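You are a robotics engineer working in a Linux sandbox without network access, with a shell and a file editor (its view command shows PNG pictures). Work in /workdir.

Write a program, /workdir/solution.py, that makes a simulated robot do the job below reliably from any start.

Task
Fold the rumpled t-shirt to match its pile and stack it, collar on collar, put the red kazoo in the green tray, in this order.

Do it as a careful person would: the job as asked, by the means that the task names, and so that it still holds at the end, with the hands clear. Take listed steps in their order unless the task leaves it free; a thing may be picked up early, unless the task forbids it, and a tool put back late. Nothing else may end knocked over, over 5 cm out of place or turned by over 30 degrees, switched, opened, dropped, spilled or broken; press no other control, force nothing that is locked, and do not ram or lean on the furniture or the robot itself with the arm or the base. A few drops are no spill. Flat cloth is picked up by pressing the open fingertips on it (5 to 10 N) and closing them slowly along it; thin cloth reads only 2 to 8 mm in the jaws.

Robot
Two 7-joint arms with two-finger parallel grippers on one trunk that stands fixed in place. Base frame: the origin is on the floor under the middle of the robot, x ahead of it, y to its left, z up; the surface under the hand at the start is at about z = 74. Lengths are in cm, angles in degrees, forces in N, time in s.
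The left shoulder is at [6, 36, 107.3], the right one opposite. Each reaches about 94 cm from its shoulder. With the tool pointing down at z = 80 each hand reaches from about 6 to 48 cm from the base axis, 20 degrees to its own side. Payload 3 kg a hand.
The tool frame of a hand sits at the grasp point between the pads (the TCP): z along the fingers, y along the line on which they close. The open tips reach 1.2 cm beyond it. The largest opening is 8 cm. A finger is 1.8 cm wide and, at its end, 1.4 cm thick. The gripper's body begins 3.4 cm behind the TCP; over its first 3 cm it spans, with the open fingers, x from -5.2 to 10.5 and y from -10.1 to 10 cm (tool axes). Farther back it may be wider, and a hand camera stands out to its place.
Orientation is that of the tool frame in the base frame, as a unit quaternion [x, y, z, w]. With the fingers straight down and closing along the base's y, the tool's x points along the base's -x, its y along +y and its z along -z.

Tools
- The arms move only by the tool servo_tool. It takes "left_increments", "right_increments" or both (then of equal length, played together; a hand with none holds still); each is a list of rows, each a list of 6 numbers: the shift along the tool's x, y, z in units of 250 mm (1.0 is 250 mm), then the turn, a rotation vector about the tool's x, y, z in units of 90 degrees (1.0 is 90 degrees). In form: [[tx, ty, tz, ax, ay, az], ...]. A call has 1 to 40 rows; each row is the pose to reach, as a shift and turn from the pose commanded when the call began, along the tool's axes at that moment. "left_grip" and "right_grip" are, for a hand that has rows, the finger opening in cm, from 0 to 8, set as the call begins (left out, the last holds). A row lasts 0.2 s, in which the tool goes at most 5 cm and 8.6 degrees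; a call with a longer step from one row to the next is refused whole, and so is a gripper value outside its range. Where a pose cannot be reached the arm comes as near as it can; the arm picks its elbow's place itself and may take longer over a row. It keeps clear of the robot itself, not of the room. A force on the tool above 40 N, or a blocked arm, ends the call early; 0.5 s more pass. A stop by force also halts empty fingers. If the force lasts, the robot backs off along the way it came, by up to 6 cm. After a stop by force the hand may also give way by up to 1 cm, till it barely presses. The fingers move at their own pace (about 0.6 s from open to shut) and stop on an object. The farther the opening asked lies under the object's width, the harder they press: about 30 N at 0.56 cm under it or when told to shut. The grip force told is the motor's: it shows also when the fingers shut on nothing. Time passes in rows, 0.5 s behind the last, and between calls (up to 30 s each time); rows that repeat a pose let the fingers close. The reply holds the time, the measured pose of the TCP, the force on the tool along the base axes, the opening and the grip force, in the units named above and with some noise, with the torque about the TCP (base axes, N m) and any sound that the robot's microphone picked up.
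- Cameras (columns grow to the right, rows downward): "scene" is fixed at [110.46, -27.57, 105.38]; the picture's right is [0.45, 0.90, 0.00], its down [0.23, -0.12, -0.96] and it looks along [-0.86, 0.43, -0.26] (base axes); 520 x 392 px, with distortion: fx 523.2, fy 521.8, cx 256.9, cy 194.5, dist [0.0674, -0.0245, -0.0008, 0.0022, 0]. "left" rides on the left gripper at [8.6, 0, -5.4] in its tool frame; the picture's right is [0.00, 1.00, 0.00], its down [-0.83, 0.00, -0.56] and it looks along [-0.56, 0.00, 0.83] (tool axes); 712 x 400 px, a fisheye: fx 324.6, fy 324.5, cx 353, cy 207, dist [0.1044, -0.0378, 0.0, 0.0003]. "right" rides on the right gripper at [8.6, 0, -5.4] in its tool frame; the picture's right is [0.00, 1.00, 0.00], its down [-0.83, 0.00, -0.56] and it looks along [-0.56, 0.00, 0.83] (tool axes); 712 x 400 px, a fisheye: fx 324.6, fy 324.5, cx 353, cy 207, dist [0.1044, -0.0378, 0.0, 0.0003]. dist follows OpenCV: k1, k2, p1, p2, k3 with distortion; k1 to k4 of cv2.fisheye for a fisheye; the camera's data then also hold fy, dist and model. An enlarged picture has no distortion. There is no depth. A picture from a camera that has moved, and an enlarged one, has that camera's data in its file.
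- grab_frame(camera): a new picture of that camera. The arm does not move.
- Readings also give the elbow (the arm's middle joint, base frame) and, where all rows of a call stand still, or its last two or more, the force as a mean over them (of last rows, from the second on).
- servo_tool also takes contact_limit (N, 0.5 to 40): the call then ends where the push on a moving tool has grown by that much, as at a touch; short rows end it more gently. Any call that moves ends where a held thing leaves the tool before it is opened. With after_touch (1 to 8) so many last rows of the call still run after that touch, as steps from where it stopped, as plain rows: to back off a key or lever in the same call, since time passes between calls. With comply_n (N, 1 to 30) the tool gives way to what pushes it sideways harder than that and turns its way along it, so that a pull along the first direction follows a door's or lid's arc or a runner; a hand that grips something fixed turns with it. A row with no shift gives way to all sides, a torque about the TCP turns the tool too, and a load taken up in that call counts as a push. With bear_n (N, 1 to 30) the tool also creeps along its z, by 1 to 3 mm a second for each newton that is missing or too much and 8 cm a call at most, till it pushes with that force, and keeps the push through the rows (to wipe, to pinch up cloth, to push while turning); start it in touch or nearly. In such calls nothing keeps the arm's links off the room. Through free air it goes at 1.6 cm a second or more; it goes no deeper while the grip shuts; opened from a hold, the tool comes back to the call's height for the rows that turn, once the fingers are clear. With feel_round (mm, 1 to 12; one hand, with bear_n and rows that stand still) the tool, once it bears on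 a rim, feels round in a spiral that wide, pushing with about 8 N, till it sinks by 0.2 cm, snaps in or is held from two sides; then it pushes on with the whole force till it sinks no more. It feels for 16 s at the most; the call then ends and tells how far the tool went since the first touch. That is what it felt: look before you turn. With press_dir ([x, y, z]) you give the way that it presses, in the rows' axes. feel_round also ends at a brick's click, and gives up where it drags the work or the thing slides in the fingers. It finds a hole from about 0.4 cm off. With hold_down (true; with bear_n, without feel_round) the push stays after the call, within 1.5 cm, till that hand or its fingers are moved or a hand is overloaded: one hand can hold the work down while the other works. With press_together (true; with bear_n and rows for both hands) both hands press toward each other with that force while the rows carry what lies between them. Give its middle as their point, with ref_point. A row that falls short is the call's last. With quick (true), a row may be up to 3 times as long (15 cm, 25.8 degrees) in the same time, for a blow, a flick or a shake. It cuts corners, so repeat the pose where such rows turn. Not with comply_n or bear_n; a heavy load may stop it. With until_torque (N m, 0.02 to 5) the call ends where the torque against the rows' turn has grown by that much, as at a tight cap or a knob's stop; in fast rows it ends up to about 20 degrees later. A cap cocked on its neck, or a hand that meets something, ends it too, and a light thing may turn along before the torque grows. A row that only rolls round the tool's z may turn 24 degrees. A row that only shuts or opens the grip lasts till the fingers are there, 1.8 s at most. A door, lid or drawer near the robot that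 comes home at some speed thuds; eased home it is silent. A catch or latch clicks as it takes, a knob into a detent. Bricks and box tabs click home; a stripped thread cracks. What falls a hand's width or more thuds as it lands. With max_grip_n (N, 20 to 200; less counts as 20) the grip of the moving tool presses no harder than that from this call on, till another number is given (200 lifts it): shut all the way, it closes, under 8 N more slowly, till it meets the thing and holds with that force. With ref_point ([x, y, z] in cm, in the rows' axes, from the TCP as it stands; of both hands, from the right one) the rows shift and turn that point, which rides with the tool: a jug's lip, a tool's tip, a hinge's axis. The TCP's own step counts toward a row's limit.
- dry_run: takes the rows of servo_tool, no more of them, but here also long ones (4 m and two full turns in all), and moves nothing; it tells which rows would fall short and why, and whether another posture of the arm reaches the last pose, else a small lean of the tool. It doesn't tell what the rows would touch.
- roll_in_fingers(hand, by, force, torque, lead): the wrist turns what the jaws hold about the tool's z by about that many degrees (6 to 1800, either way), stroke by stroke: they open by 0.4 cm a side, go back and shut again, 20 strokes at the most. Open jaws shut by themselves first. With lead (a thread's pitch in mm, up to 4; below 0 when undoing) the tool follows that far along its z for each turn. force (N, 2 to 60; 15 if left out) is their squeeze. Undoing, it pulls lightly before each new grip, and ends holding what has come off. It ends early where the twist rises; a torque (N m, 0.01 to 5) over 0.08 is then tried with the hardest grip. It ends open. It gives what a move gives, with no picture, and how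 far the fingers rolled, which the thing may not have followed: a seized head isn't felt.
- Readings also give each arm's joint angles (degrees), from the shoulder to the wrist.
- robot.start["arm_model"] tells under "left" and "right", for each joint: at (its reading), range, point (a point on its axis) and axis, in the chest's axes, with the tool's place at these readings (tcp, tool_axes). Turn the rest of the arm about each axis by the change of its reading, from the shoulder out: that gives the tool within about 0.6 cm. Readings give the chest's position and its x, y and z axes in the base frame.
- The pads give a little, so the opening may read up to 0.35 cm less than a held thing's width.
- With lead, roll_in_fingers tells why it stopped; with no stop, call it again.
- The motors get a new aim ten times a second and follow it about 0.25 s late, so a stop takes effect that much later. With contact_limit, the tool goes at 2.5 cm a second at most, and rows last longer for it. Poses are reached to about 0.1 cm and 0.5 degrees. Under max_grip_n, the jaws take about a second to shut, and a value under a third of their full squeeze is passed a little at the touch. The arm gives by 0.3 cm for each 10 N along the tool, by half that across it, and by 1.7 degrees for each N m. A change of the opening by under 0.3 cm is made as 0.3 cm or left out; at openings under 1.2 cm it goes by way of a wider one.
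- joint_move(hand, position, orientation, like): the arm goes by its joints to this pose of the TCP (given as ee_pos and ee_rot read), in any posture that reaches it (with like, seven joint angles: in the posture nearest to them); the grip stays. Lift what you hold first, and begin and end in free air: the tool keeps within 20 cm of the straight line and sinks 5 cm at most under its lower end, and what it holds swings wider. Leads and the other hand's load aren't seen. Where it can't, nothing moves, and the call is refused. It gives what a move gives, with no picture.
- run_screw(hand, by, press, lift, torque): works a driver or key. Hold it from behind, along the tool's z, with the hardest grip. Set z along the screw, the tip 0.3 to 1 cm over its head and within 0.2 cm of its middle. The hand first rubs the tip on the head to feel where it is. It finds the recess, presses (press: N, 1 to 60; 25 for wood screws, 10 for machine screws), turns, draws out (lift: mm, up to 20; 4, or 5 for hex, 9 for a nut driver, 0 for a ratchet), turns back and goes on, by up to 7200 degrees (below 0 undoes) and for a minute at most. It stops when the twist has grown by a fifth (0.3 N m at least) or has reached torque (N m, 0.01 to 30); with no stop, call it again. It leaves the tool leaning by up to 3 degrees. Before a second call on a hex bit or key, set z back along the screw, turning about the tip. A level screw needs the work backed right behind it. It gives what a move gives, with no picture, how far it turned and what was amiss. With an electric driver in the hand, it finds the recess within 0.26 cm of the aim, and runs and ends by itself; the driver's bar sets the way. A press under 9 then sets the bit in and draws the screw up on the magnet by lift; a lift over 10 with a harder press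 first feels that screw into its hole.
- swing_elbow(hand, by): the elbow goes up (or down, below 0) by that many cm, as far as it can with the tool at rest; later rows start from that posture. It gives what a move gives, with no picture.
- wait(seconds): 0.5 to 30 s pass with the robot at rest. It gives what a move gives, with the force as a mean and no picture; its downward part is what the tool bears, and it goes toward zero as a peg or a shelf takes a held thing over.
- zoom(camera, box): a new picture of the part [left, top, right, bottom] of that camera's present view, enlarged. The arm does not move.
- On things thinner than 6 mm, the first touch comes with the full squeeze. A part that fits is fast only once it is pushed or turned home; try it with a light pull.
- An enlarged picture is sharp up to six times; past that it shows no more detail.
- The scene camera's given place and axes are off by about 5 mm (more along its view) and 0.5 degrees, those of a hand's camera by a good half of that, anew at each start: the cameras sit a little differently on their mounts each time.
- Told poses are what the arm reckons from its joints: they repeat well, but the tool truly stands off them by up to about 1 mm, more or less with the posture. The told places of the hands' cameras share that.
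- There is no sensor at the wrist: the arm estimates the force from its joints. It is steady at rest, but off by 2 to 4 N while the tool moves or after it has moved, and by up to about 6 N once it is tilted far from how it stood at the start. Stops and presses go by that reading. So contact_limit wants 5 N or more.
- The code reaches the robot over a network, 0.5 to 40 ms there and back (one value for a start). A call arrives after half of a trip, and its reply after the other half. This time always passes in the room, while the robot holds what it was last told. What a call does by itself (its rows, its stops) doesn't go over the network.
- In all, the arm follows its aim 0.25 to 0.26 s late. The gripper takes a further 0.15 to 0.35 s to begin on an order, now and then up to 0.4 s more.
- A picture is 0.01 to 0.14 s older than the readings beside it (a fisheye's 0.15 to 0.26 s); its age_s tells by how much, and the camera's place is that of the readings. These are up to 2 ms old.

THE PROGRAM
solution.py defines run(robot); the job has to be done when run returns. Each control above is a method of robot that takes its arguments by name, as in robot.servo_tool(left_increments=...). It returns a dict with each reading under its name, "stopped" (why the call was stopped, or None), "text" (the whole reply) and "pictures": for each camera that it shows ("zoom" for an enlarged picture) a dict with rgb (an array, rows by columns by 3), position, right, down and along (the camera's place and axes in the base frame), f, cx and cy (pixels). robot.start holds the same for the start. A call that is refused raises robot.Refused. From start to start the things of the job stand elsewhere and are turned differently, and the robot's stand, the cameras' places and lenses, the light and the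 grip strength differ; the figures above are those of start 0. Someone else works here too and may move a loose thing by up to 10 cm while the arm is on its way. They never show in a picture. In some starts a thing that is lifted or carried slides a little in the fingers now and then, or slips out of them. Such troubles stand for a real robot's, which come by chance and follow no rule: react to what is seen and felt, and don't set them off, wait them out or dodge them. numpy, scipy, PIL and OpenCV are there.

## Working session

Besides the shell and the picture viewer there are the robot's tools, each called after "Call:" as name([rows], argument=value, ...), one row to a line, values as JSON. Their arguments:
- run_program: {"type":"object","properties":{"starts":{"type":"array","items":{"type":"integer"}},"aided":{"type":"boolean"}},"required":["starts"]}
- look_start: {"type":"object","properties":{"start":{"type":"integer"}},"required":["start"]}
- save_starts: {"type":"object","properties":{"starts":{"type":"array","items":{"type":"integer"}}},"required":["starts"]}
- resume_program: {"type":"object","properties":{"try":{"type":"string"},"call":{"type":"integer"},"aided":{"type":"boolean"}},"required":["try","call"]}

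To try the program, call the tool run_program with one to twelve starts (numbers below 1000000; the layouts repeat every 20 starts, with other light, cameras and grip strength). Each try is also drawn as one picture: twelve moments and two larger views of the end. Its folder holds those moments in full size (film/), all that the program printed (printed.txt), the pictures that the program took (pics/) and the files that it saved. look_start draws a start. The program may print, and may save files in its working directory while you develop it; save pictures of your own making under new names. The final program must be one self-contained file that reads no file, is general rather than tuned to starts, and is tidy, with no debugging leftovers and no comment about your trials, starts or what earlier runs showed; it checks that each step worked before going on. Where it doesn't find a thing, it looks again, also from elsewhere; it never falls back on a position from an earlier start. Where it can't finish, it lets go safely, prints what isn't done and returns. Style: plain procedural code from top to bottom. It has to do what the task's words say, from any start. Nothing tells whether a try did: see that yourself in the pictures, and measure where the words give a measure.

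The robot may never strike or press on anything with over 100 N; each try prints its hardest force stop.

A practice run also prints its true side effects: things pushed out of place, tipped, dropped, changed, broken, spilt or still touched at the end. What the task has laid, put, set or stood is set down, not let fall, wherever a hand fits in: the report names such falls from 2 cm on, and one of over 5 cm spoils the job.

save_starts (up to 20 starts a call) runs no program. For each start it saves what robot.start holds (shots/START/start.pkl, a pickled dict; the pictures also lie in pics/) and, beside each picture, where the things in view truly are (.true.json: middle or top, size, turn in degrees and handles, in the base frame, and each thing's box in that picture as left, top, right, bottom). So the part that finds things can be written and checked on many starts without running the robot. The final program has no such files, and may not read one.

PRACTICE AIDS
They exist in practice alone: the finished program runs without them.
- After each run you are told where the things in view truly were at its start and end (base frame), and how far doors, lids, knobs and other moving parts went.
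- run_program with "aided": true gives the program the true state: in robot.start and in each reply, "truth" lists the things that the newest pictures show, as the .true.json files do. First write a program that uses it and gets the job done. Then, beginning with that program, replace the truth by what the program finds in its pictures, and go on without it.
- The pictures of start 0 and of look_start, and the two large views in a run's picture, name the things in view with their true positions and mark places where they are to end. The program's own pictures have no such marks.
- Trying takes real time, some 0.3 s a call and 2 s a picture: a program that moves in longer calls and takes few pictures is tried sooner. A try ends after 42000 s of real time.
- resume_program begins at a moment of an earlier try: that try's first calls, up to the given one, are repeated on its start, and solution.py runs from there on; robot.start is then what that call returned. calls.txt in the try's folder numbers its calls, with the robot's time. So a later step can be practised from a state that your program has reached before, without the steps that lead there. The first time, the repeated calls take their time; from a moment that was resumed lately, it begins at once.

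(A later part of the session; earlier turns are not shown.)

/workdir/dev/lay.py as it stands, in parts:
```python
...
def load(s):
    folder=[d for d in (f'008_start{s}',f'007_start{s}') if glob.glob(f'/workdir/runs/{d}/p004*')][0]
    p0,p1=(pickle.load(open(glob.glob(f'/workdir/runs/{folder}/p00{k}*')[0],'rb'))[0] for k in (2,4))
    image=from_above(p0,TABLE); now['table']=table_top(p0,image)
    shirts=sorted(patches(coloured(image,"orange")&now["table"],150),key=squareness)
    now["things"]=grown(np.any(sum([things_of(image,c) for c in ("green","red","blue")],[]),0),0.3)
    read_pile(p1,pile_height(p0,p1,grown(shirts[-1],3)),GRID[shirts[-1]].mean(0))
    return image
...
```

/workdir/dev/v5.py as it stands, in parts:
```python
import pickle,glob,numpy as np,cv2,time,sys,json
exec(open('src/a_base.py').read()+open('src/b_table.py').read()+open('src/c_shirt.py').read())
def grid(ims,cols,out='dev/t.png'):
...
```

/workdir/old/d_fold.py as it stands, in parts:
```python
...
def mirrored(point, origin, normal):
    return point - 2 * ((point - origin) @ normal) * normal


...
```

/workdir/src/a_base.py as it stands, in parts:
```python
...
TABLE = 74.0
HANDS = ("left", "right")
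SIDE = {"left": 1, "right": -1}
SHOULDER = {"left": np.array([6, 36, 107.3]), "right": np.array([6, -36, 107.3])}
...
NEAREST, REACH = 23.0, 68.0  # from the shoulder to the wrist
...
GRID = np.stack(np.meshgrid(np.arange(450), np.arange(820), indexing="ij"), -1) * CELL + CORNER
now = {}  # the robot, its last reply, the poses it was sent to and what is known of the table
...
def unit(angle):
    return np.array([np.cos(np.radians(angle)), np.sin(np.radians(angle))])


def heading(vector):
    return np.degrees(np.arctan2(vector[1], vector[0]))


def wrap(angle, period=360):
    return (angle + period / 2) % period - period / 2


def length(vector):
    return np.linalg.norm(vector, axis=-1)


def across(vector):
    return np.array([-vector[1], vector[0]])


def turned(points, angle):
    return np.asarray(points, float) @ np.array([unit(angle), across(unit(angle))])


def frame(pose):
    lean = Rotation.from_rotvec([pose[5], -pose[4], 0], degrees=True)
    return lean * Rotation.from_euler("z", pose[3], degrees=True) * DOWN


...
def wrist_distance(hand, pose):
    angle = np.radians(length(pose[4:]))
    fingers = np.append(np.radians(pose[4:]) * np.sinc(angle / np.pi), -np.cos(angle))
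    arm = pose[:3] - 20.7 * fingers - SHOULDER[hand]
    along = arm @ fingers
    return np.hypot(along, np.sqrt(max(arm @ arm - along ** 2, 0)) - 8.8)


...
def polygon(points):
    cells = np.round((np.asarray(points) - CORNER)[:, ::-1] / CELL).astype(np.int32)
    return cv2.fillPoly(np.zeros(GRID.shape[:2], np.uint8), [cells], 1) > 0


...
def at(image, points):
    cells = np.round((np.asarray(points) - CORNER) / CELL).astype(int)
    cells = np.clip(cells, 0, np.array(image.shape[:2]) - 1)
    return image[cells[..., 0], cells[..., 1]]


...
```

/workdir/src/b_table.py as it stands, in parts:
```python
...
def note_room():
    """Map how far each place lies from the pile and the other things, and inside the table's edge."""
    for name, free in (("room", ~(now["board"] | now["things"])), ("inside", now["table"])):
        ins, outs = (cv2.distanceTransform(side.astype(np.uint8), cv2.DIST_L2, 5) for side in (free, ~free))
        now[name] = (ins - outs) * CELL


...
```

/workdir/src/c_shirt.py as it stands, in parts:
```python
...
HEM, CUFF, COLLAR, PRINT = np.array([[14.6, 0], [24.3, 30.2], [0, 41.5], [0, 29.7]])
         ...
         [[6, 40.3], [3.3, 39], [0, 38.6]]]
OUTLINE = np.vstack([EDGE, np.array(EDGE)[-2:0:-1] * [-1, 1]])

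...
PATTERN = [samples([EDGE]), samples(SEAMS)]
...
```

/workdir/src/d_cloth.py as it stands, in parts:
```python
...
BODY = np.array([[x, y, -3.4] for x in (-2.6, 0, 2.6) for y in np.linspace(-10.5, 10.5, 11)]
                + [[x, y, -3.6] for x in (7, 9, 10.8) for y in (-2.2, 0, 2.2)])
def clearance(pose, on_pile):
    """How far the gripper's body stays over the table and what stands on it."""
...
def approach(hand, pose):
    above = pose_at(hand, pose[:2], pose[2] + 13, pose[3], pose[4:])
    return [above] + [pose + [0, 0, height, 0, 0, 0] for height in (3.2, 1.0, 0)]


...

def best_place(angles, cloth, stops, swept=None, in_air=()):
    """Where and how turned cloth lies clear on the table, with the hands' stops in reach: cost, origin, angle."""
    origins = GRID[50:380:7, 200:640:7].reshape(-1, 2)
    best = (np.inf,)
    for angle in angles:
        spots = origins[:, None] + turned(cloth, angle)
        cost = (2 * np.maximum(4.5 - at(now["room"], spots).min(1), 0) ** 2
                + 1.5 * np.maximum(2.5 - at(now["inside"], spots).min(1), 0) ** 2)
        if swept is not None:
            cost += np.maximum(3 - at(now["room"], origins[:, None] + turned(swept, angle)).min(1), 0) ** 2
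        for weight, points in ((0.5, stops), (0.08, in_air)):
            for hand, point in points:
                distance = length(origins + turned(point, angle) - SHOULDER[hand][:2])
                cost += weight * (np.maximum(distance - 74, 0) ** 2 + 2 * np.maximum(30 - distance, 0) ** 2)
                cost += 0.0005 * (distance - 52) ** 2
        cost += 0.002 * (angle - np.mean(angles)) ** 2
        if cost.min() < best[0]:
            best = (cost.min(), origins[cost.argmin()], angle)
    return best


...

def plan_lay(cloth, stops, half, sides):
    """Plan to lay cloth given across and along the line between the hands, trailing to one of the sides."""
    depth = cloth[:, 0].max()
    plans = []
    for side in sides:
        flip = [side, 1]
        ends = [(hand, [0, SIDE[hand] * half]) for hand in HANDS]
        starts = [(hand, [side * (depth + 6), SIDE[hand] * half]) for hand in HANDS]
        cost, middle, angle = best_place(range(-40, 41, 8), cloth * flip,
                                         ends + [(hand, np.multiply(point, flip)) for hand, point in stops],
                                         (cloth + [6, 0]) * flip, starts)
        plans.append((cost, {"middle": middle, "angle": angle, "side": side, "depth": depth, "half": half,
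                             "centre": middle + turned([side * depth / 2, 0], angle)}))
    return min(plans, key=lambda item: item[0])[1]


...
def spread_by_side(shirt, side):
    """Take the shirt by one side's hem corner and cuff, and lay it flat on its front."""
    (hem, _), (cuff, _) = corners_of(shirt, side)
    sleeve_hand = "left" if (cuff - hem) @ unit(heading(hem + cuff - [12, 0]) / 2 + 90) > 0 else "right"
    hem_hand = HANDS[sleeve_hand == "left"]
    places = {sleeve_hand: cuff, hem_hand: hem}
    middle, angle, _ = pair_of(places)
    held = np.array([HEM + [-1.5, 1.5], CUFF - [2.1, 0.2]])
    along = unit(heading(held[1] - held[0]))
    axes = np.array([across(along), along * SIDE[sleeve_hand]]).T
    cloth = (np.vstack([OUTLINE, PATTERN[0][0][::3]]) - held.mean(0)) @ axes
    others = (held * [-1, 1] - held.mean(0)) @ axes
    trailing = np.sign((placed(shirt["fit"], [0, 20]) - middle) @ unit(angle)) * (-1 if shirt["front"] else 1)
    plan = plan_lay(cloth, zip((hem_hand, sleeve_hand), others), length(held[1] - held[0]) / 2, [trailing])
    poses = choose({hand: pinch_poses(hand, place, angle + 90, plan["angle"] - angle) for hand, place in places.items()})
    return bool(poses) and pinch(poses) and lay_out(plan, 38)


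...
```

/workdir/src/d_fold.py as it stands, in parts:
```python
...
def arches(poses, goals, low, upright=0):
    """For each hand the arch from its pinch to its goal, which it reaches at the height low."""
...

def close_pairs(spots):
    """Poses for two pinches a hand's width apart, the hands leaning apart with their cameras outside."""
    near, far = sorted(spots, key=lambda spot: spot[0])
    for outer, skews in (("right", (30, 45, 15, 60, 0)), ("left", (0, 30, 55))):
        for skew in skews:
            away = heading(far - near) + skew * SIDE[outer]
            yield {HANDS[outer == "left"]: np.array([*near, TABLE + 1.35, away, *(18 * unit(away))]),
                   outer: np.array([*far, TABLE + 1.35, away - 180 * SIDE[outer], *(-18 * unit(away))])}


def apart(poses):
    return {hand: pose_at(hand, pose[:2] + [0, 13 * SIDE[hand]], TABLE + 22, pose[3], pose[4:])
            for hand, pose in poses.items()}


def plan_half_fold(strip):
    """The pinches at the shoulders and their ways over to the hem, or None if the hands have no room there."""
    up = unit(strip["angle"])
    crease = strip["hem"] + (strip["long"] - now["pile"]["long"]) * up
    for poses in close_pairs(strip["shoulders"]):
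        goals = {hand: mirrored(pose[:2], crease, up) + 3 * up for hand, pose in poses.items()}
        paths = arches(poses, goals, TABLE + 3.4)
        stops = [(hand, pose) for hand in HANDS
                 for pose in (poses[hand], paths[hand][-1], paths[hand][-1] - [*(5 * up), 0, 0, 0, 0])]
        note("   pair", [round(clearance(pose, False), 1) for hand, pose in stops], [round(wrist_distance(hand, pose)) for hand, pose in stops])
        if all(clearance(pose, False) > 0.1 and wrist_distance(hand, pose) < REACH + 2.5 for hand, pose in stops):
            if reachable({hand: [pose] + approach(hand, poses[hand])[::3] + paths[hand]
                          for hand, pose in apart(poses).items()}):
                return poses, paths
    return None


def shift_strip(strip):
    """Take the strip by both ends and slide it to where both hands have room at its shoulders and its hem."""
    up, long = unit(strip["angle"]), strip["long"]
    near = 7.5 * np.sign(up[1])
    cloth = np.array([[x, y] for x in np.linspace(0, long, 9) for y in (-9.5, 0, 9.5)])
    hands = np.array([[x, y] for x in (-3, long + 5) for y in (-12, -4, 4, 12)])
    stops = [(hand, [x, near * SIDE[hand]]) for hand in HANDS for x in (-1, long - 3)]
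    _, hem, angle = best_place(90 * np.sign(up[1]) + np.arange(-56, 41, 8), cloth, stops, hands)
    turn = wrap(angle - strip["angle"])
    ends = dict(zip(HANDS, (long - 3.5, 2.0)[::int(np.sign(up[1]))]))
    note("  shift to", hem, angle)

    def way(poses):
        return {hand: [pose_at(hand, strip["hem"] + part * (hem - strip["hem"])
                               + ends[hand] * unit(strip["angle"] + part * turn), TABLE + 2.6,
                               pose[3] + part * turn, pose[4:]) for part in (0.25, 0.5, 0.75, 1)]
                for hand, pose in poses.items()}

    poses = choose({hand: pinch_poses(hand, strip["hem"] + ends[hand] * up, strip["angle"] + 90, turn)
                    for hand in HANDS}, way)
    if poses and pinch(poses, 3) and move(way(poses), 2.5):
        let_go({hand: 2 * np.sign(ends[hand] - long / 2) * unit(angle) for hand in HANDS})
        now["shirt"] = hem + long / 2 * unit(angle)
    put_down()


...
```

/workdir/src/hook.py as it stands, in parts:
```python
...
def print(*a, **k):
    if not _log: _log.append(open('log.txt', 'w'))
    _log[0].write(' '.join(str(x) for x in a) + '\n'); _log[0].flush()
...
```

View /workdir/dev/t.png

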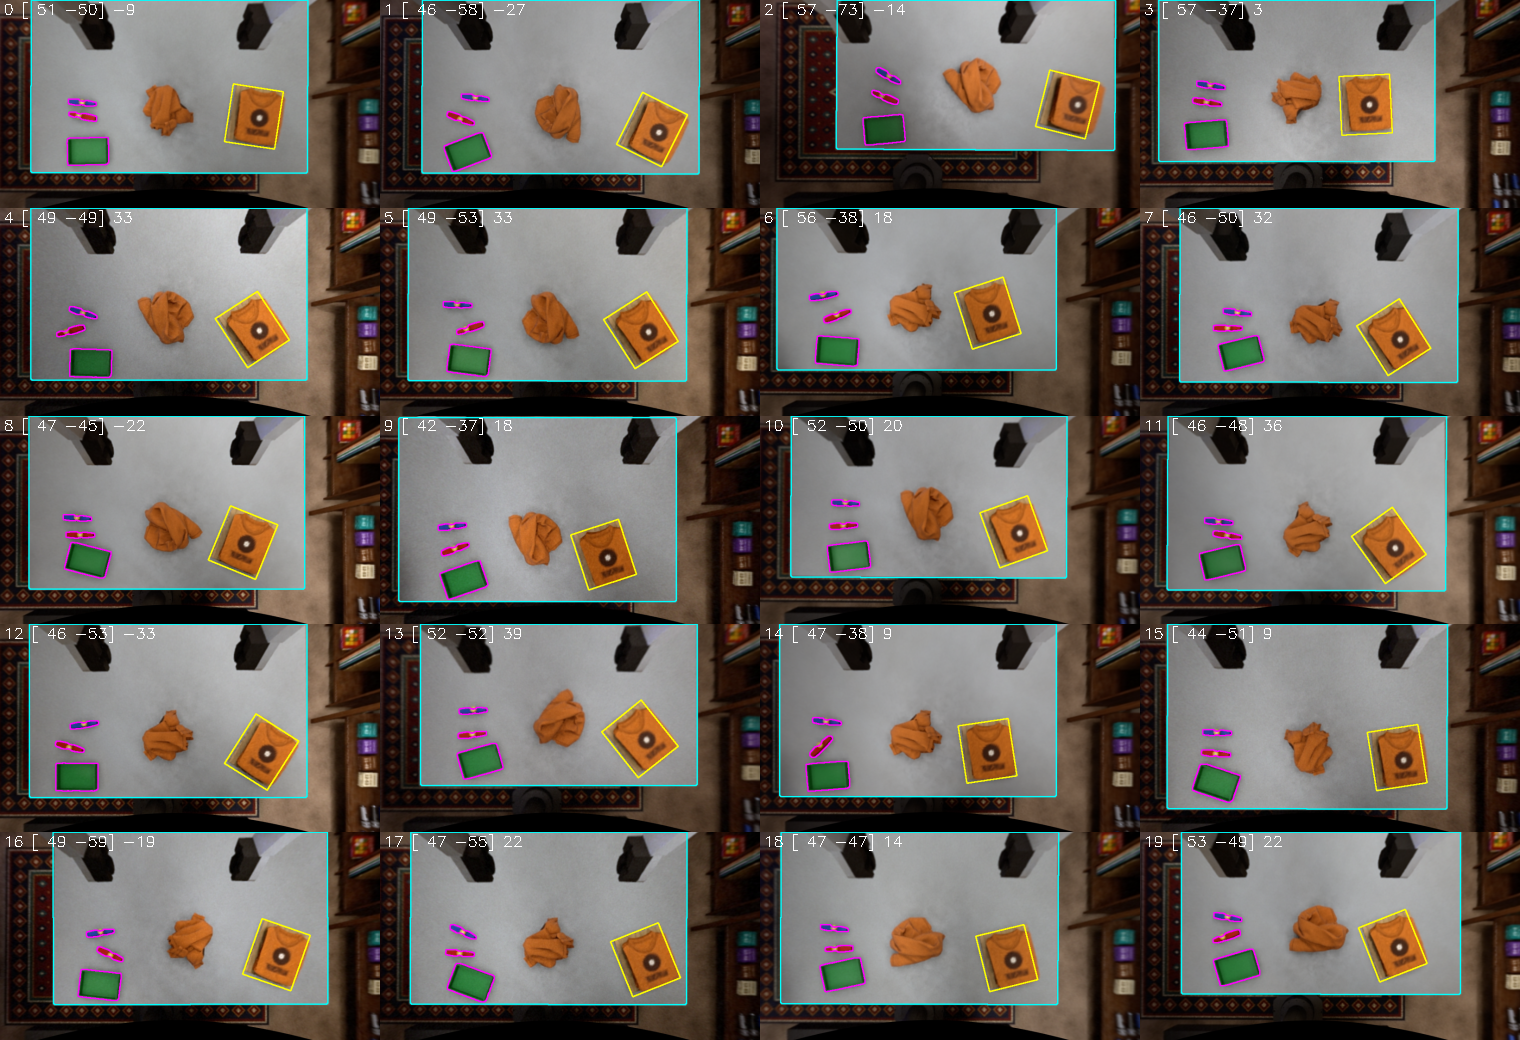

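```bash
cd /workdir; cp -r src old/src_ctx5; python3 - <<'EOF'
import re
def sub(f,a,b):
    s=open(f).read(); assert a in s,(f,a); open(f,'w').write(s.replace(a,b))
sub('src/b_table.py','''    """Map how far each place lies from the pile and the other things, and inside the table's edge."""
    for name, free in (("room", ~(now["board"] | now["things"])), ("inside", now["table"])):''',
'''    """Map how far each place lies from the pile, from the pile or any other thing, and inside the table's edge."""
    for name, free in (("off pile", ~now["board"]), ("room", ~(now["board"] | now["things"])), ("inside", now["table"])):''')
sub('src/d_cloth.py','''def best_place(angles, cloth, stops, swept=None, in_air=()):
    """Where and how turned cloth lies clear on the table, with the hands' stops in reach: cost, origin, angle."""''',
'''def strain(hand, places):
    """A cost that grows where places lie too far from a hand's shoulder, or too near."""
    distance = length(places - SHOULDER[hand][:2])
    return np.maximum(distance - 75, 0) ** 2 + 2 * np.maximum(30 - distance, 0) ** 2 + 0.001 * (distance - 52) ** 2


def best_place(angles, cloth, stops, swept=None, in_air=(), strip=None):
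    """Where and how turned cloth lies clear on the table, with the hands' stops in reach: cost, origin, angle."""''')
sub('src/d_cloth.py','''        for weight, points in ((0.5, stops), (0.08, in_air)):
            for hand, point in points:
                distance = length(origins + turned(point, angle) - SHOULDER[hand][:2])
                cost += weight * (np.maximum(distance - 74, 0) ** 2 + 2 * np.maximum(30 - distance, 0) ** 2)
                cost += 0.0005 * (distance - 52) ** 2
''','''        if strip is not None:
            cost += half_fold_cost(origins, turned(strip, angle))
        for weight, points in ((0.5, stops), (0.08, in_air)):
            cost += weight * sum(strain(hand, origins + turned(point, angle)) for hand, point in points)
''')
sub('src/d_cloth.py','def plan_lay(cloth, stops, half, sides):','def plan_lay(cloth, stops, half, sides, strip=None):')
sub('src/d_cloth.py','''(cloth + [6, 0]) * flip, starts)
        plans.append((cost, {''','''(cloth + [6, 0]) * flip, starts, None if strip is None else strip * flip)
        note("  lay cost %.1f" % cost, middle.round(), angle, side)
        plans.append((cost, {''')
sub('src/d_cloth.py','''    plan = plan_lay(cloth, zip((hem_hand, sleeve_hand), others), length(held[1] - held[0]) / 2, [trailing])''',
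'''    plan = plan_lay(cloth, zip((hem_hand, sleeve_hand), others), length(held[1] - held[0]) / 2, [trailing],
                    (STRIP - held.mean(0)) @ axes)''')
sub('src/c_shirt.py','''OUTLINE = np''','''STRIP = np.array([[7.5, 38.6], [-7.5, 38.6], [7.5, -1], [-7.5, -1]])  # the half fold's pinches and their goals
OUTLINE = np''')
s=open('src/d_fold.py').read()
a=s.index('def close_pairs'); b=s.index('def apart')
s=s[:a]+'''def close_pairs(spots):
    """Poses for two pinches a hand's width apart, the hands leaning apart with their cameras outside."""
    for left, right in sorted([spots, spots[::-1]], key=lambda pair: abs(wrap(heading(pair[1] - pair[0]) + 65))):
        line = heading(right - left)
        for skew in dict.fromkeys(np.clip(wrap(-90 - line), -most, most) for most in (30, 45, 15, 58, 0)):
            away = line + skew
            if abs(wrap(away + 90)) < 92:
                yield {"left": np.array([*left, TABLE + 1.35, away, *(18 * unit(away))]),
                       "right": np.array([*right, TABLE + 1.35, away + 180, *(-18 * unit(away))])}


def half_fold_cost(origins, spots):
    """How badly the hands fit at the half fold's pinches and goals, given from each of these origins."""
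    costs = []
    for poses in islice(close_pairs(spots[:2]), 2):
        costs.append(0)
        for hand, pose in poses.items():
            points = pose[:3] + frame(pose).apply(BODY[::2])
            for name, top in (("off pile", now["pile"]["top"]), ("room", TABLE + 2.9)):
                room = at(now[name], origins[:, None] + points[points[:, 2] < top, :2]).min(1)
                costs[-1] += 0.7 * np.maximum(2.5 - room, 0) ** 2
            places = origins + pose[:2]
            costs[-1] += 0.25 * (strain(hand, places) + strain(hand, places + spots[2] - spots[0]))
    return np.min(costs, 0)


'''+s[b:]
a=s.index('    for poses in close_pairs(strip["shoulders"]):'); b=s.index('def shift_strip')
s=s[:a]+'''    for poses in close_pairs(strip["shoulders"]):
        goals = {hand: mirrored(pose[:2], crease, up) + 3 * up for hand, pose in poses.items()}
        for low in (3.4, 4.2, 5.2):
            paths = arches(poses, goals, TABLE + low)
            stops = [(hand, pose) for hand in HANDS
                     for pose in (poses[hand], paths[hand][-1], paths[hand][-1] - [*(5 * up), 0, 0, 0, 0])]
            if all(clearance(pose, False) > 0.1 and wrist_distance(hand, pose) < REACH + 2.5 for hand, pose in stops):
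                if reachable({hand: [pose] + approach(hand, poses[hand])[::3] + paths[hand]
                              for hand, pose in apart(poses).items()}):
                    note("   pair", np.round(poses["left"]), low)
                    return poses, paths
                break
        note("   no pair", round(poses["left"][3]), [round(float(clearance(pose, False)), 1) for hand, pose in stops], [round(wrist_distance(hand, pose)) for hand, pose in stops])
    return None


'''+s[b:]
open('src/d_fold.py','w').write(s)
EOF
cat > dev/plan.py <<'EOF'
import pickle,sys,time,numpy as np,cv2
for f in 'a_base b_table c_shirt d_cloth d_fold d_stack'.split(): exec(open(f'/workdir/src/{f}.py').read())
note=lambda *a:None
reachable=lambda p:True
S=pickle.load(open('/workdir/dev/states.pkl','rb')); ims=[]
rng=np.random.default_rng(0)
for s in map(int,sys.argv[1].split(',')) if len(sys.argv)>1 else range(20):
    now.update(S[s]); note_room(); out=f'{s:2d}'
    for sleeve_hand in HANDS:
        for trailing in (1,-1):
            hem_hand = HANDS[sleeve_hand == "left"]
            held = np.array([HEM + [-1.5, 1.5], CUFF - [2.1, 0.2]]); along = unit(heading(held[1] - held[0]))
            axes = np.array([across(along), along * SIDE[sleeve_hand]]).T
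            cloth = (np.vstack([OUTLINE, PATTERN[0][0][::3]]) - held.mean(0)) @ axes
            others = (held * [-1, 1] - held.mean(0)) @ axes
            costs=[]; note=lambda *a:costs.append(a[0].split()[-1]) if 'lay' in a[0] else None
            t=time.time(); plan = plan_lay(cloth, zip((hem_hand, sleeve_hand), others), length(held[1] - held[0]) / 2, [trailing],(STRIP - held.mean(0)) @ axes); t=time.time()-t
            W=lambda p:plan['middle']+turned((np.asarray(p,float)-held.mean(0))@axes*[trailing,1],plan['angle'])
            ang=heading(W([0,1])-W([0,0])); ok=0
            for k in range(8):
                d=rng.normal(0,1.3,2); 
                ok+=plan_half_fold(dict(hem=W([0,0])+d,angle=ang,long=41.5,shoulders=list(W(STRIP[:2])+d))) is not None
            far=max(length(W(p*[k,1])-SHOULDER[h][:2]) for k in (1,-1) for h,p in zip((hem_hand,sleeve_hand),held))
            out+=f" | {sleeve_hand[0]}{trailing:+d} c{float(costs[0]):4.0f} a{ang:4.0f} ok{ok} far{far:3.0f} rm{at(now['room'],W(OUTLINE)).min():4.1f} in{at(now['inside'],W(OUTLINE)).min():4.1f}"
            im=np.zeros(GRID.shape[:2]+(3,),np.uint8); im[now['table']]=110; im[now['board']]=(0,200,200); im[now['things']]=(0,160,0); im[polygon(W(OUTLINE))]=(30,100,220)
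            ims.append(cv2.resize(im[::-1,::-1],(205,112),interpolation=cv2.INTER_AREA))
    print(out)
print(t)
while len(ims)%8: ims.append(ims[0]*0)
cv2.imwrite('/workdir/dev/t.png',np.vstack([np.hstack(ims[k:k+8]) for k in range(0,len(ims),8)]))
EOF
python3 dev/plan.py
```

```text
 0 | l+1 c  28 a  88 ok8 far 79 rm 5.9 in 1.4 | l-1 c  26 a 100 ok6 far 77 rm 4.4 in 3.0 | r+1 c  13 a -72 ok8 far 74 rm 3.5 in 4.4 | r-1 c   8 a -84 ok8 far 75 rm 4.6 in 5.4
 1 | l+1 c  27 a  88 ok8 far 79 rm 5.6 in 0.4 | l-1 c  28 a  84 ok7 far 80 rm 5.3 in 1.4 | r+1 c  29 a -80 ok8 far 73 rm 5.1 in 3.8 | r-1 c  10 a -92 ok8 far 75 rm 4.6 in 6.2
 2 | l+1 c 214 a  72 ok8 far 76 rm-0.4 in-4.8 | l-1 c 138 a 148 ok8 far 83 rm 1.7 in-4.2 | r+1 c 138 a -72 ok8 far 79 rm 1.2 in-3.2 | r-1 c 104 a -84 ok0 far 78 rm 1.6 in 1.0
 3 | l+1 c  48 a  88 ok0 far 79 rm 3.2 in 0.8 | l-1 c  18 a 108 ok1 far 75 rm 2.4 in 1.8 | r+1 c  39 a -72 ok2 far 78 rm 2.8 in 0.8 | r-1 c  40 a -84 ok1 far 78 rm 3.6 in 0.4
 4 | l+1 c  35 a  80 ok6 far 81 rm 2.7 in 3.2 | l-1 c  35 a  92 ok5 far 81 rm 4.2 in 5.6 | r+1 c  19 a -72 ok7 far 74 rm 3.3 in 4.0 | r-1 c  12 a -92 ok8 far 77 rm 3.5 in 7.0
 5 | l+1 c  29 a  96 ok7 far 77 rm 4.7 in 0.8 | l-1 c  29 a 100 ok3 far 76 rm 4.6 in 1.6 | r+1 c  15 a -72 ok8 far 73 rm 5.0 in 4.4 | r-1 c   8 a -76 ok8 far 75 rm 5.0 in 5.8
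 6 | l+1 c  71 a 104 ok3 far 75 rm 1.5 in-0.2 | l-1 c  34 a 108 ok0 far 75 rm 1.7 in 2.0 | r+1 c  61 a -72 ok0 far 79 rm 2.4 in 2.4 | r-1 c  52 a -76 ok0 far 80 rm 2.1 in 3.8
 7 | l+1 c  74 a  96 ok0 far 77 rm 0.6 in 1.4 | l-1 c  78 a 132 ok8 far 80 rm 0.6 in-0.8 | r+1 c  62 a -72 ok3 far 74 rm 0.7 in 6.4 | r-1 c  50 a-100 ok6 far 77 rm 1.6 in 8.0
 8 | l+1 c  53 a 104 ok3 far 75 rm 1.8 in 3.4 | l-1 c  38 a 108 ok0 far 77 rm 3.4 in 6.8 | r+1 c  43 a -80 ok2 far 74 rm 3.3 in 3.6 | r-1 c  23 a-100 ok0 far 77 rm 4.6 in 8.8
 9 | l+1 c  45 a  80 ok8 far 76 rm 0.7 in 7.6 | l-1 c  40 a 108 ok0 far 77 rm 2.6 in13.6 | r+1 c  56 a -88 ok2 far 77 rm 1.3 in 9.8 | r-1 c  50 a-108 ok0 far 74 rm 2.8 in10.8
10 | l+1 c  65 a  96 ok1 far 80 rm 3.5 in 0.2 | l-1 c  40 a 108 ok0 far 78 rm 4.2 in 1.8 | r+1 c  22 a -72 ok8 far 75 rm 3.6 in 0.8 | r-1 c  11 a -84 ok8 far 76 rm 4.0 in 1.8
11 | l+1 c  33 a  88 ok8 far 77 rm 3.4 in 2.2 | l-1 c  27 a 100 ok8 far 74 rm 3.8 in 1.0 | r+1 c  18 a -80 ok8 far 73 rm 2.8 in 2.8 | r-1 c  13 a -92 ok4 far 77 rm 3.2 in 8.0
12 | l+1 c  14 a  88 ok8 far 78 rm 6.0 in 1.8 | l-1 c   8 a  92 ok8 far 77 rm 4.2 in 2.0 | r+1 c  14 a -80 ok8 far 72 rm 4.1 in 2.4 | r-1 c   5 a -84 ok8 far 76 rm 6.4 in 5.6
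13 | l+1 c  93 a  96 ok0 far 80 rm 2.4 in-1.4 | l-1 c  78 a 108 ok0 far 77 rm 1.9 in 0.4 | r+1 c  45 a -72 ok7 far 74 rm 1.7 in 0.8 | r-1 c  35 a -76 ok8 far 74 rm 1.8 in 0.8
14 | l+1 c  26 a  72 ok8 far 79 rm 3.0 in 5.6 | l-1 c   9 a 100 ok0 far 75 rm 3.9 in 4.4 | r+1 c  14 a -80 ok2 far 75 rm 3.9 in 2.0 | r-1 c  13 a -84 ok1 far 77 rm 3.2 in 3.8
15 | l+1 c   4 a  88 ok8 far 75 rm 8.1 in 2.4 | l-1 c   7 a  92 ok7 far 77 rm 5.6 in 8.2 | r+1 c   6 a -72 ok8 far 73 rm 4.4 in 8.2 | r-1 c   4 a -76 ok8 far 75 rm 6.4 in 9.6
16 | l+1 c  55 a  96 ok0 far 79 rm 3.8 in 0.8 | l-1 c  70 a 148 ok0 far 73 rm 4.2 in 3.2 | r+1 c  45 a -72 ok1 far 73 rm 2.5 in 5.4 | r-1 c  24 a -84 ok4 far 75 rm 4.8 in 6.4
17 | l+1 c  33 a  96 ok3 far 77 rm 5.0 in 0.6 | l-1 c  34 a 108 ok0 far 75 rm 5.0 in 3.6 | r+1 c  17 a -72 ok8 far 73 rm 6.0 in 4.2 | r-1 c   9 a -92 ok8 far 76 rm 4.9 in 7.2
18 | l+1 c  24 a  96 ok8 far 75 rm 4.1 in 0.6 | l-1 c  18 a 100 ok8 far 75 rm 3.9 in 1.4 | r+1 c  17 a -72 ok4 far 74 rm 3.6 in 4.0 | r-1 c  10 a -84 ok7 far 77 rm 3.7 in 6.4
19 | l+1 c  82 a  96 ok0 far 80 rm 2.1 in-1.2 | l-1 c  69 a 108 ok0 far 78 rm 1.9 in 2.0 | r+1 c  46 a -72 ok6 far 76 rm 1.7 in 2.6 | r-1 c  31 a -76 ok4 far 76 rm 1.9 in 2.6
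0.47635483741760254
```

View /workdir/dev/t.png

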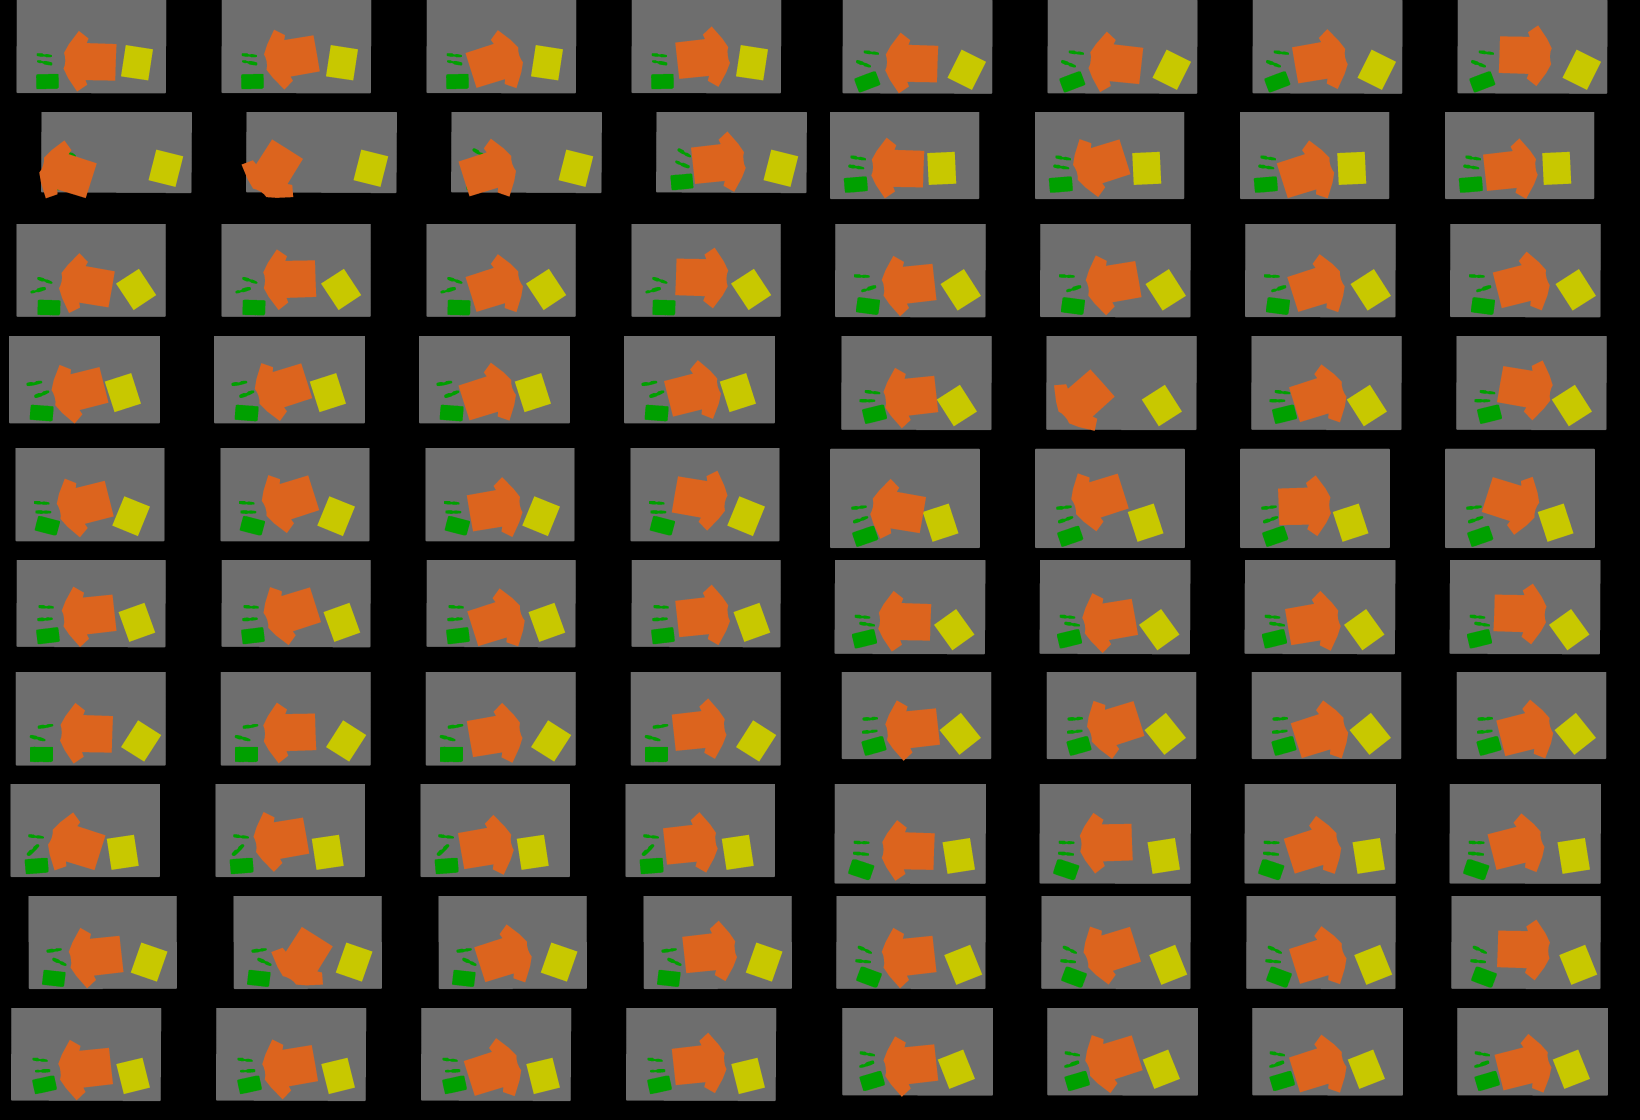

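```bash
cd /workdir; sed -i 's/costs=\[\]; note=lambda \*a:costs.append(a\[0\].split()\[-1\]) if .lay. in a\[0\] else None/costs=[]; msgs=[]; note=lambda *a:costs.append(a[0].split()[-1]) if "lay" in a[0] else msgs.append(a)/' dev/plan.py; python3 - <<'EOF'
s=open('/workdir/dev/plan.py').read()
s=s.replace("            far=max(","            if ok<3 and len(sys.argv)>2:\n                msgs.clear(); plan_half_fold(dict(hem=W([0,0]),angle=ang,long=41.5,shoulders=list(W(STRIP[:2])))); print(s,sleeve_hand,trailing,W([0,0]).round(),round(ang)); [print(*m) for m in msgs]\n            far=max(")
open('/workdir/dev/plan.py','w').write(s)
EOF
python3 dev/plan.py 3,9,10,14,16 v
```

```text
3 left 1 [ 56. -23.] 88
   no pair -32 [-1.3, 4.7, 3.9, 1.4, 3.1, 2.0] [37, 57, 61, 72, 56, 55]
   no pair -47 [-1.3, 5.3, 3.9, 1.4, 1.3, 1.3] [37, 57, 61, 71, 55, 54]
   no pair -17 [1.1, 3.9, 3.1, 1.4, 3.1, 3.1] [37, 58, 62, 74, 57, 56]
   no pair -60 [-1.3, 5.3, 4.7, 1.4, 0.8, 0.8] [37, 57, 61, 69, 53, 53]
   no pair -2 [1.1, 3.1, 3.1, 1.4, 3.1, 3.1] [37, 59, 63, 75, 58, 57]
   no pair 208 [1.1, 4.4, 4.4, 1.1, 3.1, 3.1] [59, 68, 71, 55, 33, 31]
   no pair 223 [1.4, 4.7, 4.7, 1.4, 3.1, 2.0] [58, 68, 71, 55, 33, 32]
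   no pair 193 [1.1, 4.5, 4.5, 1.1, 3.1, 3.1] [60, 68, 71, 56, 33, 31]
   no pair 236 [1.4, 4.4, 4.4, 1.4, 0.8, 0.8] [56, 68, 71, 55, 34, 32]
   no pair 178 [1.4, 4.9, 4.6, 1.1, 3.1, 3.1] [61, 68, 71, 57, 33, 31]
3 left -1 [ 66. -20.] 108
   no pair -12 [1.1, 3.1, 3.1, 1.4, 5.3, 5.3] [35, 63, 68, 74, 67, 67]
   no pair -27 [1.1, 3.1, 3.1, 1.4, 5.3, 4.7] [35, 63, 67, 72, 66, 66]
   no pair -40 [-1.3, 3.9, 3.1, 1.4, 5.3, 3.9] [35, 63, 67, 71, 65, 65]
   no pair -132 [-0.1, 2.2, 2.2, 1.4, 0.8, 0.8] [53, 68, 72, 53, 42, 42]
   no pair -117 [-1.3, 2.6, 2.6, 1.4, 0.8, 0.8] [52, 68, 72, 53, 43, 43]
   no pair -147 [1.1, 2.1, 2.1, 1.4, 0.8, 0.8] [55, 68, 72, 53, 41, 42]
   no pair -104 [-1.3, 2.7, 2.7, 1.4, 0.8, 0.8] [51, 68, 72, 53, 44, 44]
   no pair -162 [1.1, 2.3, 2.3, 1.1, 3.1, 0.8] [56, 68, 72, 53, 41, 42]
3 right -1 [53. 20.] -84
   no pair -24 [0.1, 4.9, 3.8, -0.7, 5.6, 5.6] [59, 32, 30, 59, 68, 71]
   no pair -39 [0.9, 2.6, 2.6, -0.7, 5.2, 5.2] [58, 32, 30, 58, 68, 71]
   no pair -9 [-0.7, 4.9, 4.9, -0.7, 6.0, 5.8] [59, 32, 30, 60, 68, 71]
   no pair -52 [1.4, 2.6, 2.6, -0.7, 5.2, 5.2] [58, 32, 30, 57, 68, 71]
   no pair -144 [1.4, 4.9, 3.8, -0.7, 5.3, 4.9] [73, 54, 52, 36, 52, 56]
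   no pair -129 [1.4, 3.1, 2.6, -3.1, 5.3, 5.3] [72, 52, 51, 36, 52, 56]
   no pair -159 [0.9, 5.3, 4.9, -0.7, 4.9, 4.9] [75, 55, 53, 35, 53, 57]
   no pair -116 [1.4, 2.6, 2.6, -3.1, 5.3, 5.3] [71, 51, 49, 37, 52, 56]
   no pair -174 [0.1, 4.9, 4.9, -0.7, 4.9, 4.9] [76, 56, 54, 36, 54, 58]
 3 | l+1 c  48 a  88 ok0 far 79 rm 3.2 in 0.8 | l-1 c  18 a 108 ok0 far 75 rm 2.4 in 1.8 | r+1 c  39 a -72 ok3 far 78 rm 2.8 in 0.8 | r-1 c  40 a -84 ok0 far 78 rm 3.6 in 0.4
9 left -1 [ 67. -19.] 108
   no pair -12 [-1.3, 5.3, 5.3, 1.4, 5.6, 5.6] [36, 63, 67, 76, 68, 68]
   no pair -27 [-1.3, 2.5, 2.5, 1.4, 5.3, 5.3] [36, 62, 67, 74, 68, 68]
   no pair -40 [1.4, 2.5, 2.5, 1.4, 5.3, 5.3] [36, 62, 66, 73, 66, 67]
   no pair -132 [1.4, 2.2, 2.2, 1.1, 0.1, 0.1] [54, 68, 72, 54, 44, 44]
   no pair -117 [1.1, 2.8, 2.8, 1.1, 5.3, 5.3] [53, 68, 72, 55, 44, 45]
   no pair -147 [1.4, 2.3, 2.3, 1.4, 0.1, 0.1] [56, 68, 72, 55, 43, 43]
   no pair -104 [1.1, 2.9, 2.9, 1.4, 5.3, 2.5] [52, 68, 72, 55, 45, 46]
   no pair -162 [1.4, 2.6, 2.6, 1.4, 0.1, 0.1] [57, 68, 72, 55, 43, 43]
9 right 1 [55. 21.] -88
   no pair -28 [-0.6, 2.6, 2.6, 1.4, 5.5, 5.5] [56, 32, 31, 57, 68, 71]
   no pair -43 [0.2, 2.6, 3.8, 1.4, 5.1, 5.1] [56, 33, 31, 56, 68, 71]
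   no pair -13 [-1.4, 2.6, 2.6, 1.4, 5.8, 5.8] [57, 32, 31, 58, 68, 71]
   no pair -56 [1.4, 2.6, 2.6, 1.4, 5.1, 5.1] [56, 33, 32, 55, 68, 71]
   no pair 2 [-1.4, 2.6, 2.6, 1.4, 6.1, 6.1] [58, 33, 31, 59, 68, 71]
   no pair -148 [1.4, 5.3, 5.3, -1.4, 5.3, 2.6] [72, 55, 54, 35, 54, 58]
   no pair -133 [1.4, 5.3, 5.3, -3.7, 4.9, 3.1] [71, 54, 53, 35, 54, 58]
   no pair -163 [1.4, 5.3, 5.3, -1.4, 2.6, 2.6] [74, 56, 55, 35, 55, 59]
   no pair -120 [1.4, 4.9, 4.9, -3.7, 4.9, 4.9] [70, 53, 52, 35, 54, 58]
   no pair -178 [1.4, 5.3, 5.3, -1.4, 2.6, 2.6] [75, 57, 56, 35, 56, 60]
9 right -1 [65. 18.] -108
   no pair -48 [1.4, 5.3, 3.1, 0.2, 4.4, 4.4] [53, 41, 41, 52, 68, 72]
   no pair -63 [1.4, 2.6, 2.6, -1.4, 4.3, 4.3] [53, 42, 42, 50, 68, 72]
   no pair -33 [0.2, 2.6, 4.9, 1.4, 4.2, 4.2] [54, 41, 41, 53, 68, 72]
   no pair -76 [1.4, 2.6, 2.6, -1.4, 4.3, 4.3] [54, 43, 43, 49, 68, 72]
   no pair -18 [-0.6, 2.6, 2.6, 1.4, 4.4, 4.4] [54, 41, 41, 54, 68, 72]
   no pair 192 [1.4, 5.3, 5.3, -1.4, 5.3, 2.6] [74, 66, 66, 33, 60, 65]
   no pair 207 [1.4, 5.3, 5.3, -1.4, 5.3, 5.3] [73, 65, 65, 33, 60, 64]
   no pair 220 [1.4, 5.3, 5.3, -1.4, 4.9, 5.3] [71, 64, 64, 33, 60, 64]
 9 | l+1 c  45 a  80 ok8 far 76 rm 0.7 in 7.6 | l-1 c  40 a 108 ok0 far 77 rm 2.6 in13.6 | r+1 c  56 a -88 ok2 far 77 rm 1.3 in 9.8 | r-1 c  50 a-108 ok0 far 74 rm 2.8 in10.8
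10 left 1 [ 59. -32.] 96
   no pair -24 [-1.3, 4.9, 3.3, 1.4, 5.3, 4.9] [40, 67, 71, 67, 59, 59]
   no pair -39 [-1.3, 5.3, 4.1, 1.4, 5.3, 4.1] [40, 66, 71, 66, 58, 58]
   no pair -9 [1.1, 4.1, 3.3, 1.4, 5.3, 5.3] [40, 68, 72, 68, 59, 59]
   no pair -52 [-1.3, 5.3, 4.9, 1.4, 3.3, 3.3] [40, 66, 70, 64, 56, 57]
   no pair -144 [1.4, -0.7, -0.7, 1.1, 3.3, 1.0] [59, 70, 74, 47, 34, 34]
   no pair -129 [1.4, -0.4, -0.4, 1.4, 3.3, 1.0] [57, 70, 74, 47, 35, 35]
   no pair -159 [1.4, -0.4, -0.4, 1.1, 3.3, 3.3] [60, 70, 74, 47, 33, 34]
   no pair -116 [1.4, 0.3, 0.3, 1.4, 1.0, 1.0] [56, 70, 74, 47, 36, 36]
   no pair -174 [1.4, -0.4, -0.4, 1.1, 3.3, 3.3] [61, 70, 74, 48, 33, 33]
10 left -1 [ 66. -28.] 108
   no pair -12 [1.1, 4.2, 3.4, 1.4, 5.3, 5.3] [39, 68, 73, 69, 65, 66]
   no pair -27 [-1.3, 4.5, 3.3, 1.4, 5.3, 5.3] [39, 68, 72, 67, 64, 65]
   no pair -40 [-1.3, 4.9, 4.1, 1.4, 5.3, 5.3] [39, 68, 73, 66, 63, 64]
   no pair -132 [1.4, -0.7, -0.7, 1.4, 5.3, 1.0] [56, 71, 75, 47, 40, 42]
   no pair -117 [-1.3, -0.1, -0.1, 1.4, 1.0, 1.0] [54, 71, 75, 47, 41, 43]
   no pair -147 [1.4, -0.5, -0.5, 1.1, 3.3, 1.0] [57, 71, 75, 47, 40, 41]
   no pair -104 [-1.3, 0.6, 0.6, 1.4, 1.0, 1.0] [53, 71, 75, 47, 43, 44]
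   no pair -162 [1.4, -0.6, -0.6, 1.1, 3.3, 3.3] [58, 71, 75, 47, 39, 40]
10 | l+1 c  65 a  96 ok1 far 80 rm 3.5 in 0.2 | l-1 c  40 a 108 ok0 far 78 rm 4.2 in 1.8 | r+1 c  22 a -72 ok8 far 75 rm 3.6 in 0.8 | r-1 c  11 a -84 ok8 far 76 rm 4.0 in 1.8
14 left -1 [ 60. -21.] 100
   no pair -20 [-1.3, 2.6, 2.6, 1.4, 5.3, 5.3] [34, 59, 64, 73, 61, 61]
   no pair -35 [-1.3, 4.2, 2.6, 1.4, 5.3, 5.3] [34, 59, 63, 71, 60, 60]
   no pair -5 [1.4, 2.6, 2.6, 1.4, 5.3, 5.3] [34, 60, 64, 74, 62, 62]
   no pair -48 [-1.3, 5.3, 2.6, 1.4, 5.3, 5.3] [34, 58, 63, 70, 59, 59]
   no pair -140 [1.1, 4.3, 4.3, 1.1, 0.3, 0.3] [54, 68, 71, 53, 37, 36]
   no pair -125 [1.4, 4.4, 4.4, 1.4, 0.3, 0.3] [53, 68, 72, 53, 37, 37]
   no pair -155 [1.1, 4.2, 4.2, 1.1, 2.6, 0.3] [55, 68, 72, 54, 37, 36]
   no pair -112 [1.4, 4.3, 4.3, 1.4, 0.3, 0.3] [51, 68, 72, 53, 38, 38]
   no pair -170 [1.4, 4.6, 4.6, 1.1, 2.6, 0.3] [56, 68, 72, 55, 37, 36]
14 right 1 [48. 19.] -80
   no pair -20 [-1.2, 4.9, 3.1, 0.4, 5.3, 5.3] [58, 29, 26, 56, 67, 70]
   no pair -35 [-0.4, 2.6, 2.6, -0.4, 5.3, 5.3] [57, 29, 26, 55, 66, 68]
   no pair -5 [-1.2, 4.9, 3.1, 1.4, 5.5, 5.1] [59, 29, 26, 57, 68, 71]
   no pair -48 [0.4, 2.6, 2.6, -1.2, 5.3, 5.3] [57, 29, 26, 54, 64, 67]
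   no pair -140 [1.4, 5.3, 3.8, -3.6, 5.3, 4.9] [71, 49, 47, 33, 48, 52]
   no pair -125 [1.4, 3.1, 2.6, -3.6, 5.3, 4.9] [69, 47, 45, 33, 48, 52]
   no pair -155 [1.4, 5.3, 5.3, -1.2, 4.9, 4.9] [72, 50, 48, 33, 49, 53]
   no pair -112 [1.4, 2.6, 2.6, -3.6, 5.3, 5.3] [68, 46, 44, 34, 48, 52]
   no pair -170 [1.4, 5.3, 5.3, -1.2, 4.9, 4.9] [74, 51, 49, 33, 50, 53]
14 right -1 [52. 20.] -84
   no pair -24 [-0.4, 2.6, 2.6, 0.4, 5.5, 5.5] [58, 31, 28, 58, 68, 71]
   no pair -39 [0.4, 2.6, 2.6, -0.4, 5.3, 5.3] [57, 31, 29, 56, 68, 71]
   no pair -9 [-1.2, 4.9, 2.6, 1.4, 6.1, 6.1] [59, 31, 29, 58, 68, 71]
   no pair -52 [1.4, 2.6, 2.6, -1.2, 5.3, 5.3] [57, 31, 29, 55, 67, 70]
   no pair -144 [1.4, 5.3, 4.9, -1.2, 4.9, 4.9] [72, 52, 51, 34, 51, 55]
   no pair -129 [1.4, 5.3, 4.9, -3.6, 5.3, 4.9] [71, 51, 49, 35, 51, 55]
   no pair -159 [1.4, 4.9, 4.9, -1.2, 4.9, 4.9] [74, 53, 52, 34, 52, 56]
   no pair -116 [1.4, 5.3, 3.8, -3.6, 5.3, 4.9] [69, 50, 48, 35, 51, 55]
   no pair -174 [1.4, 5.3, 5.3, -1.2, 4.9, 2.6] [75, 54, 53, 34, 53, 57]
14 | l+1 c  26 a  72 ok8 far 79 rm 3.0 in 5.6 | l-1 c   9 a 100 ok0 far 75 rm 3.9 in 4.4 | r+1 c  14 a -80 ok2 far 75 rm 3.9 in 2.0 | r-1 c  13 a -84 ok1 far 77 rm 3.2 in 3.8
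16 left 1 [ 55. -37.] 96
   no pair -24 [1.4, 3.8, 3.8, 1.4, 5.3, 5.3] [40, 68, 73, 61, 54, 55]
   no pair -39 [-1.3, 4.1, 4.1, 1.4, 5.3, 5.3] [40, 68, 72, 59, 53, 54]
   no pair -9 [1.4, 3.4, 3.4, 1.4, 5.3, 5.3] [41, 68, 73, 62, 55, 55]
   no pair -52 [-1.3, 4.3, 4.3, 1.4, 5.3, 5.3] [40, 68, 72, 58, 52, 53]
   no pair -144 [1.4, -0.6, -0.6, 1.4, 5.3, 1.4] [57, 72, 76, 40, 30, 31]
   no pair -129 [1.4, -0.3, -0.3, 1.4, 1.4, 1.4] [56, 72, 76, 40, 31, 32]
   no pair -159 [1.1, -0.5, -0.5, 1.1, 5.3, 2.6] [59, 72, 76, 41, 29, 30]
   no pair -116 [1.4, 0.5, 0.5, 1.4, 1.4, 1.4] [55, 72, 76, 41, 32, 33]
   no pair -174 [1.4, -0.5, -0.5, 1.1, 3.7, 3.7] [60, 72, 76, 41, 29, 30]
16 left -1 [ 69. -30.] 148
   no pair -92 [-1.3, 0.1, 0.1, 1.4, 5.3, 5.3] [42, 70, 74, 25, 49, 54]
   no pair -90 [-1.3, -0.1, -0.1, 1.4, 5.3, 5.3] [41, 70, 74, 25, 49, 54]
   no pair -107 [-1.3, 0.5, 0.5, 1.4, 5.3, 5.3] [43, 70, 74, 24, 48, 52]
   no pair -122 [1.4, -0.4, -0.4, 1.4, 5.3, 5.3] [44, 70, 74, 24, 46, 51]
   no pair 0 [1.4, 0.1, 0.1, 1.4, 5.3, 5.3] [49, 73, 78, 45, 65, 69]
16 right -1 [55.  4.] -84
   no pair -24 [1.4, 2.6, 2.6, 1.4, 5.3, 5.3] [72, 41, 38, 58, 64, 66]
   no pair -39 [1.4, 2.6, 2.6, 1.4, 5.3, 5.3] [71, 41, 37, 58, 62, 64]
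   no pair -9 [1.4, 5.3, 2.6, 1.4, 5.3, 5.3] [73, 42, 38, 59, 65, 67]
   no pair -52 [1.4, 2.6, 2.6, 1.4, 5.3, 5.3] [71, 41, 38, 57, 61, 63]
   no pair -144 [1.4, 4.9, 4.9, 1.4, 4.9, 4.9] [85, 60, 57, 35, 42, 45]
   no pair -129 [1.4, 5.3, 4.9, 1.4, 5.3, 4.9] [83, 58, 56, 36, 42, 45]
   no pair -159 [1.4, 5.3, 5.3, 1.4, 4.9, 4.9] [86, 61, 59, 34, 43, 46]
   no pair -116 [1.4, 5.3, 4.9, 1.4, 5.3, 5.3] [82, 57, 54, 36, 43, 46]
   no pair -174 [1.4, 5.3, 5.3, 1.4, 5.3, 5.3] [88, 62, 60, 34, 43, 46]
16 | l+1 c  55 a  96 ok0 far 79 rm 3.8 in 0.8 | l-1 c  70 a 148 ok0 far 73 rm 4.2 in 3.2 | r+1 c  45 a -72 ok3 far 73 rm 2.5 in 5.4 | r-1 c  24 a -84 ok1 far 75 rm 4.8 in 6.4
0.5818307399749756
```

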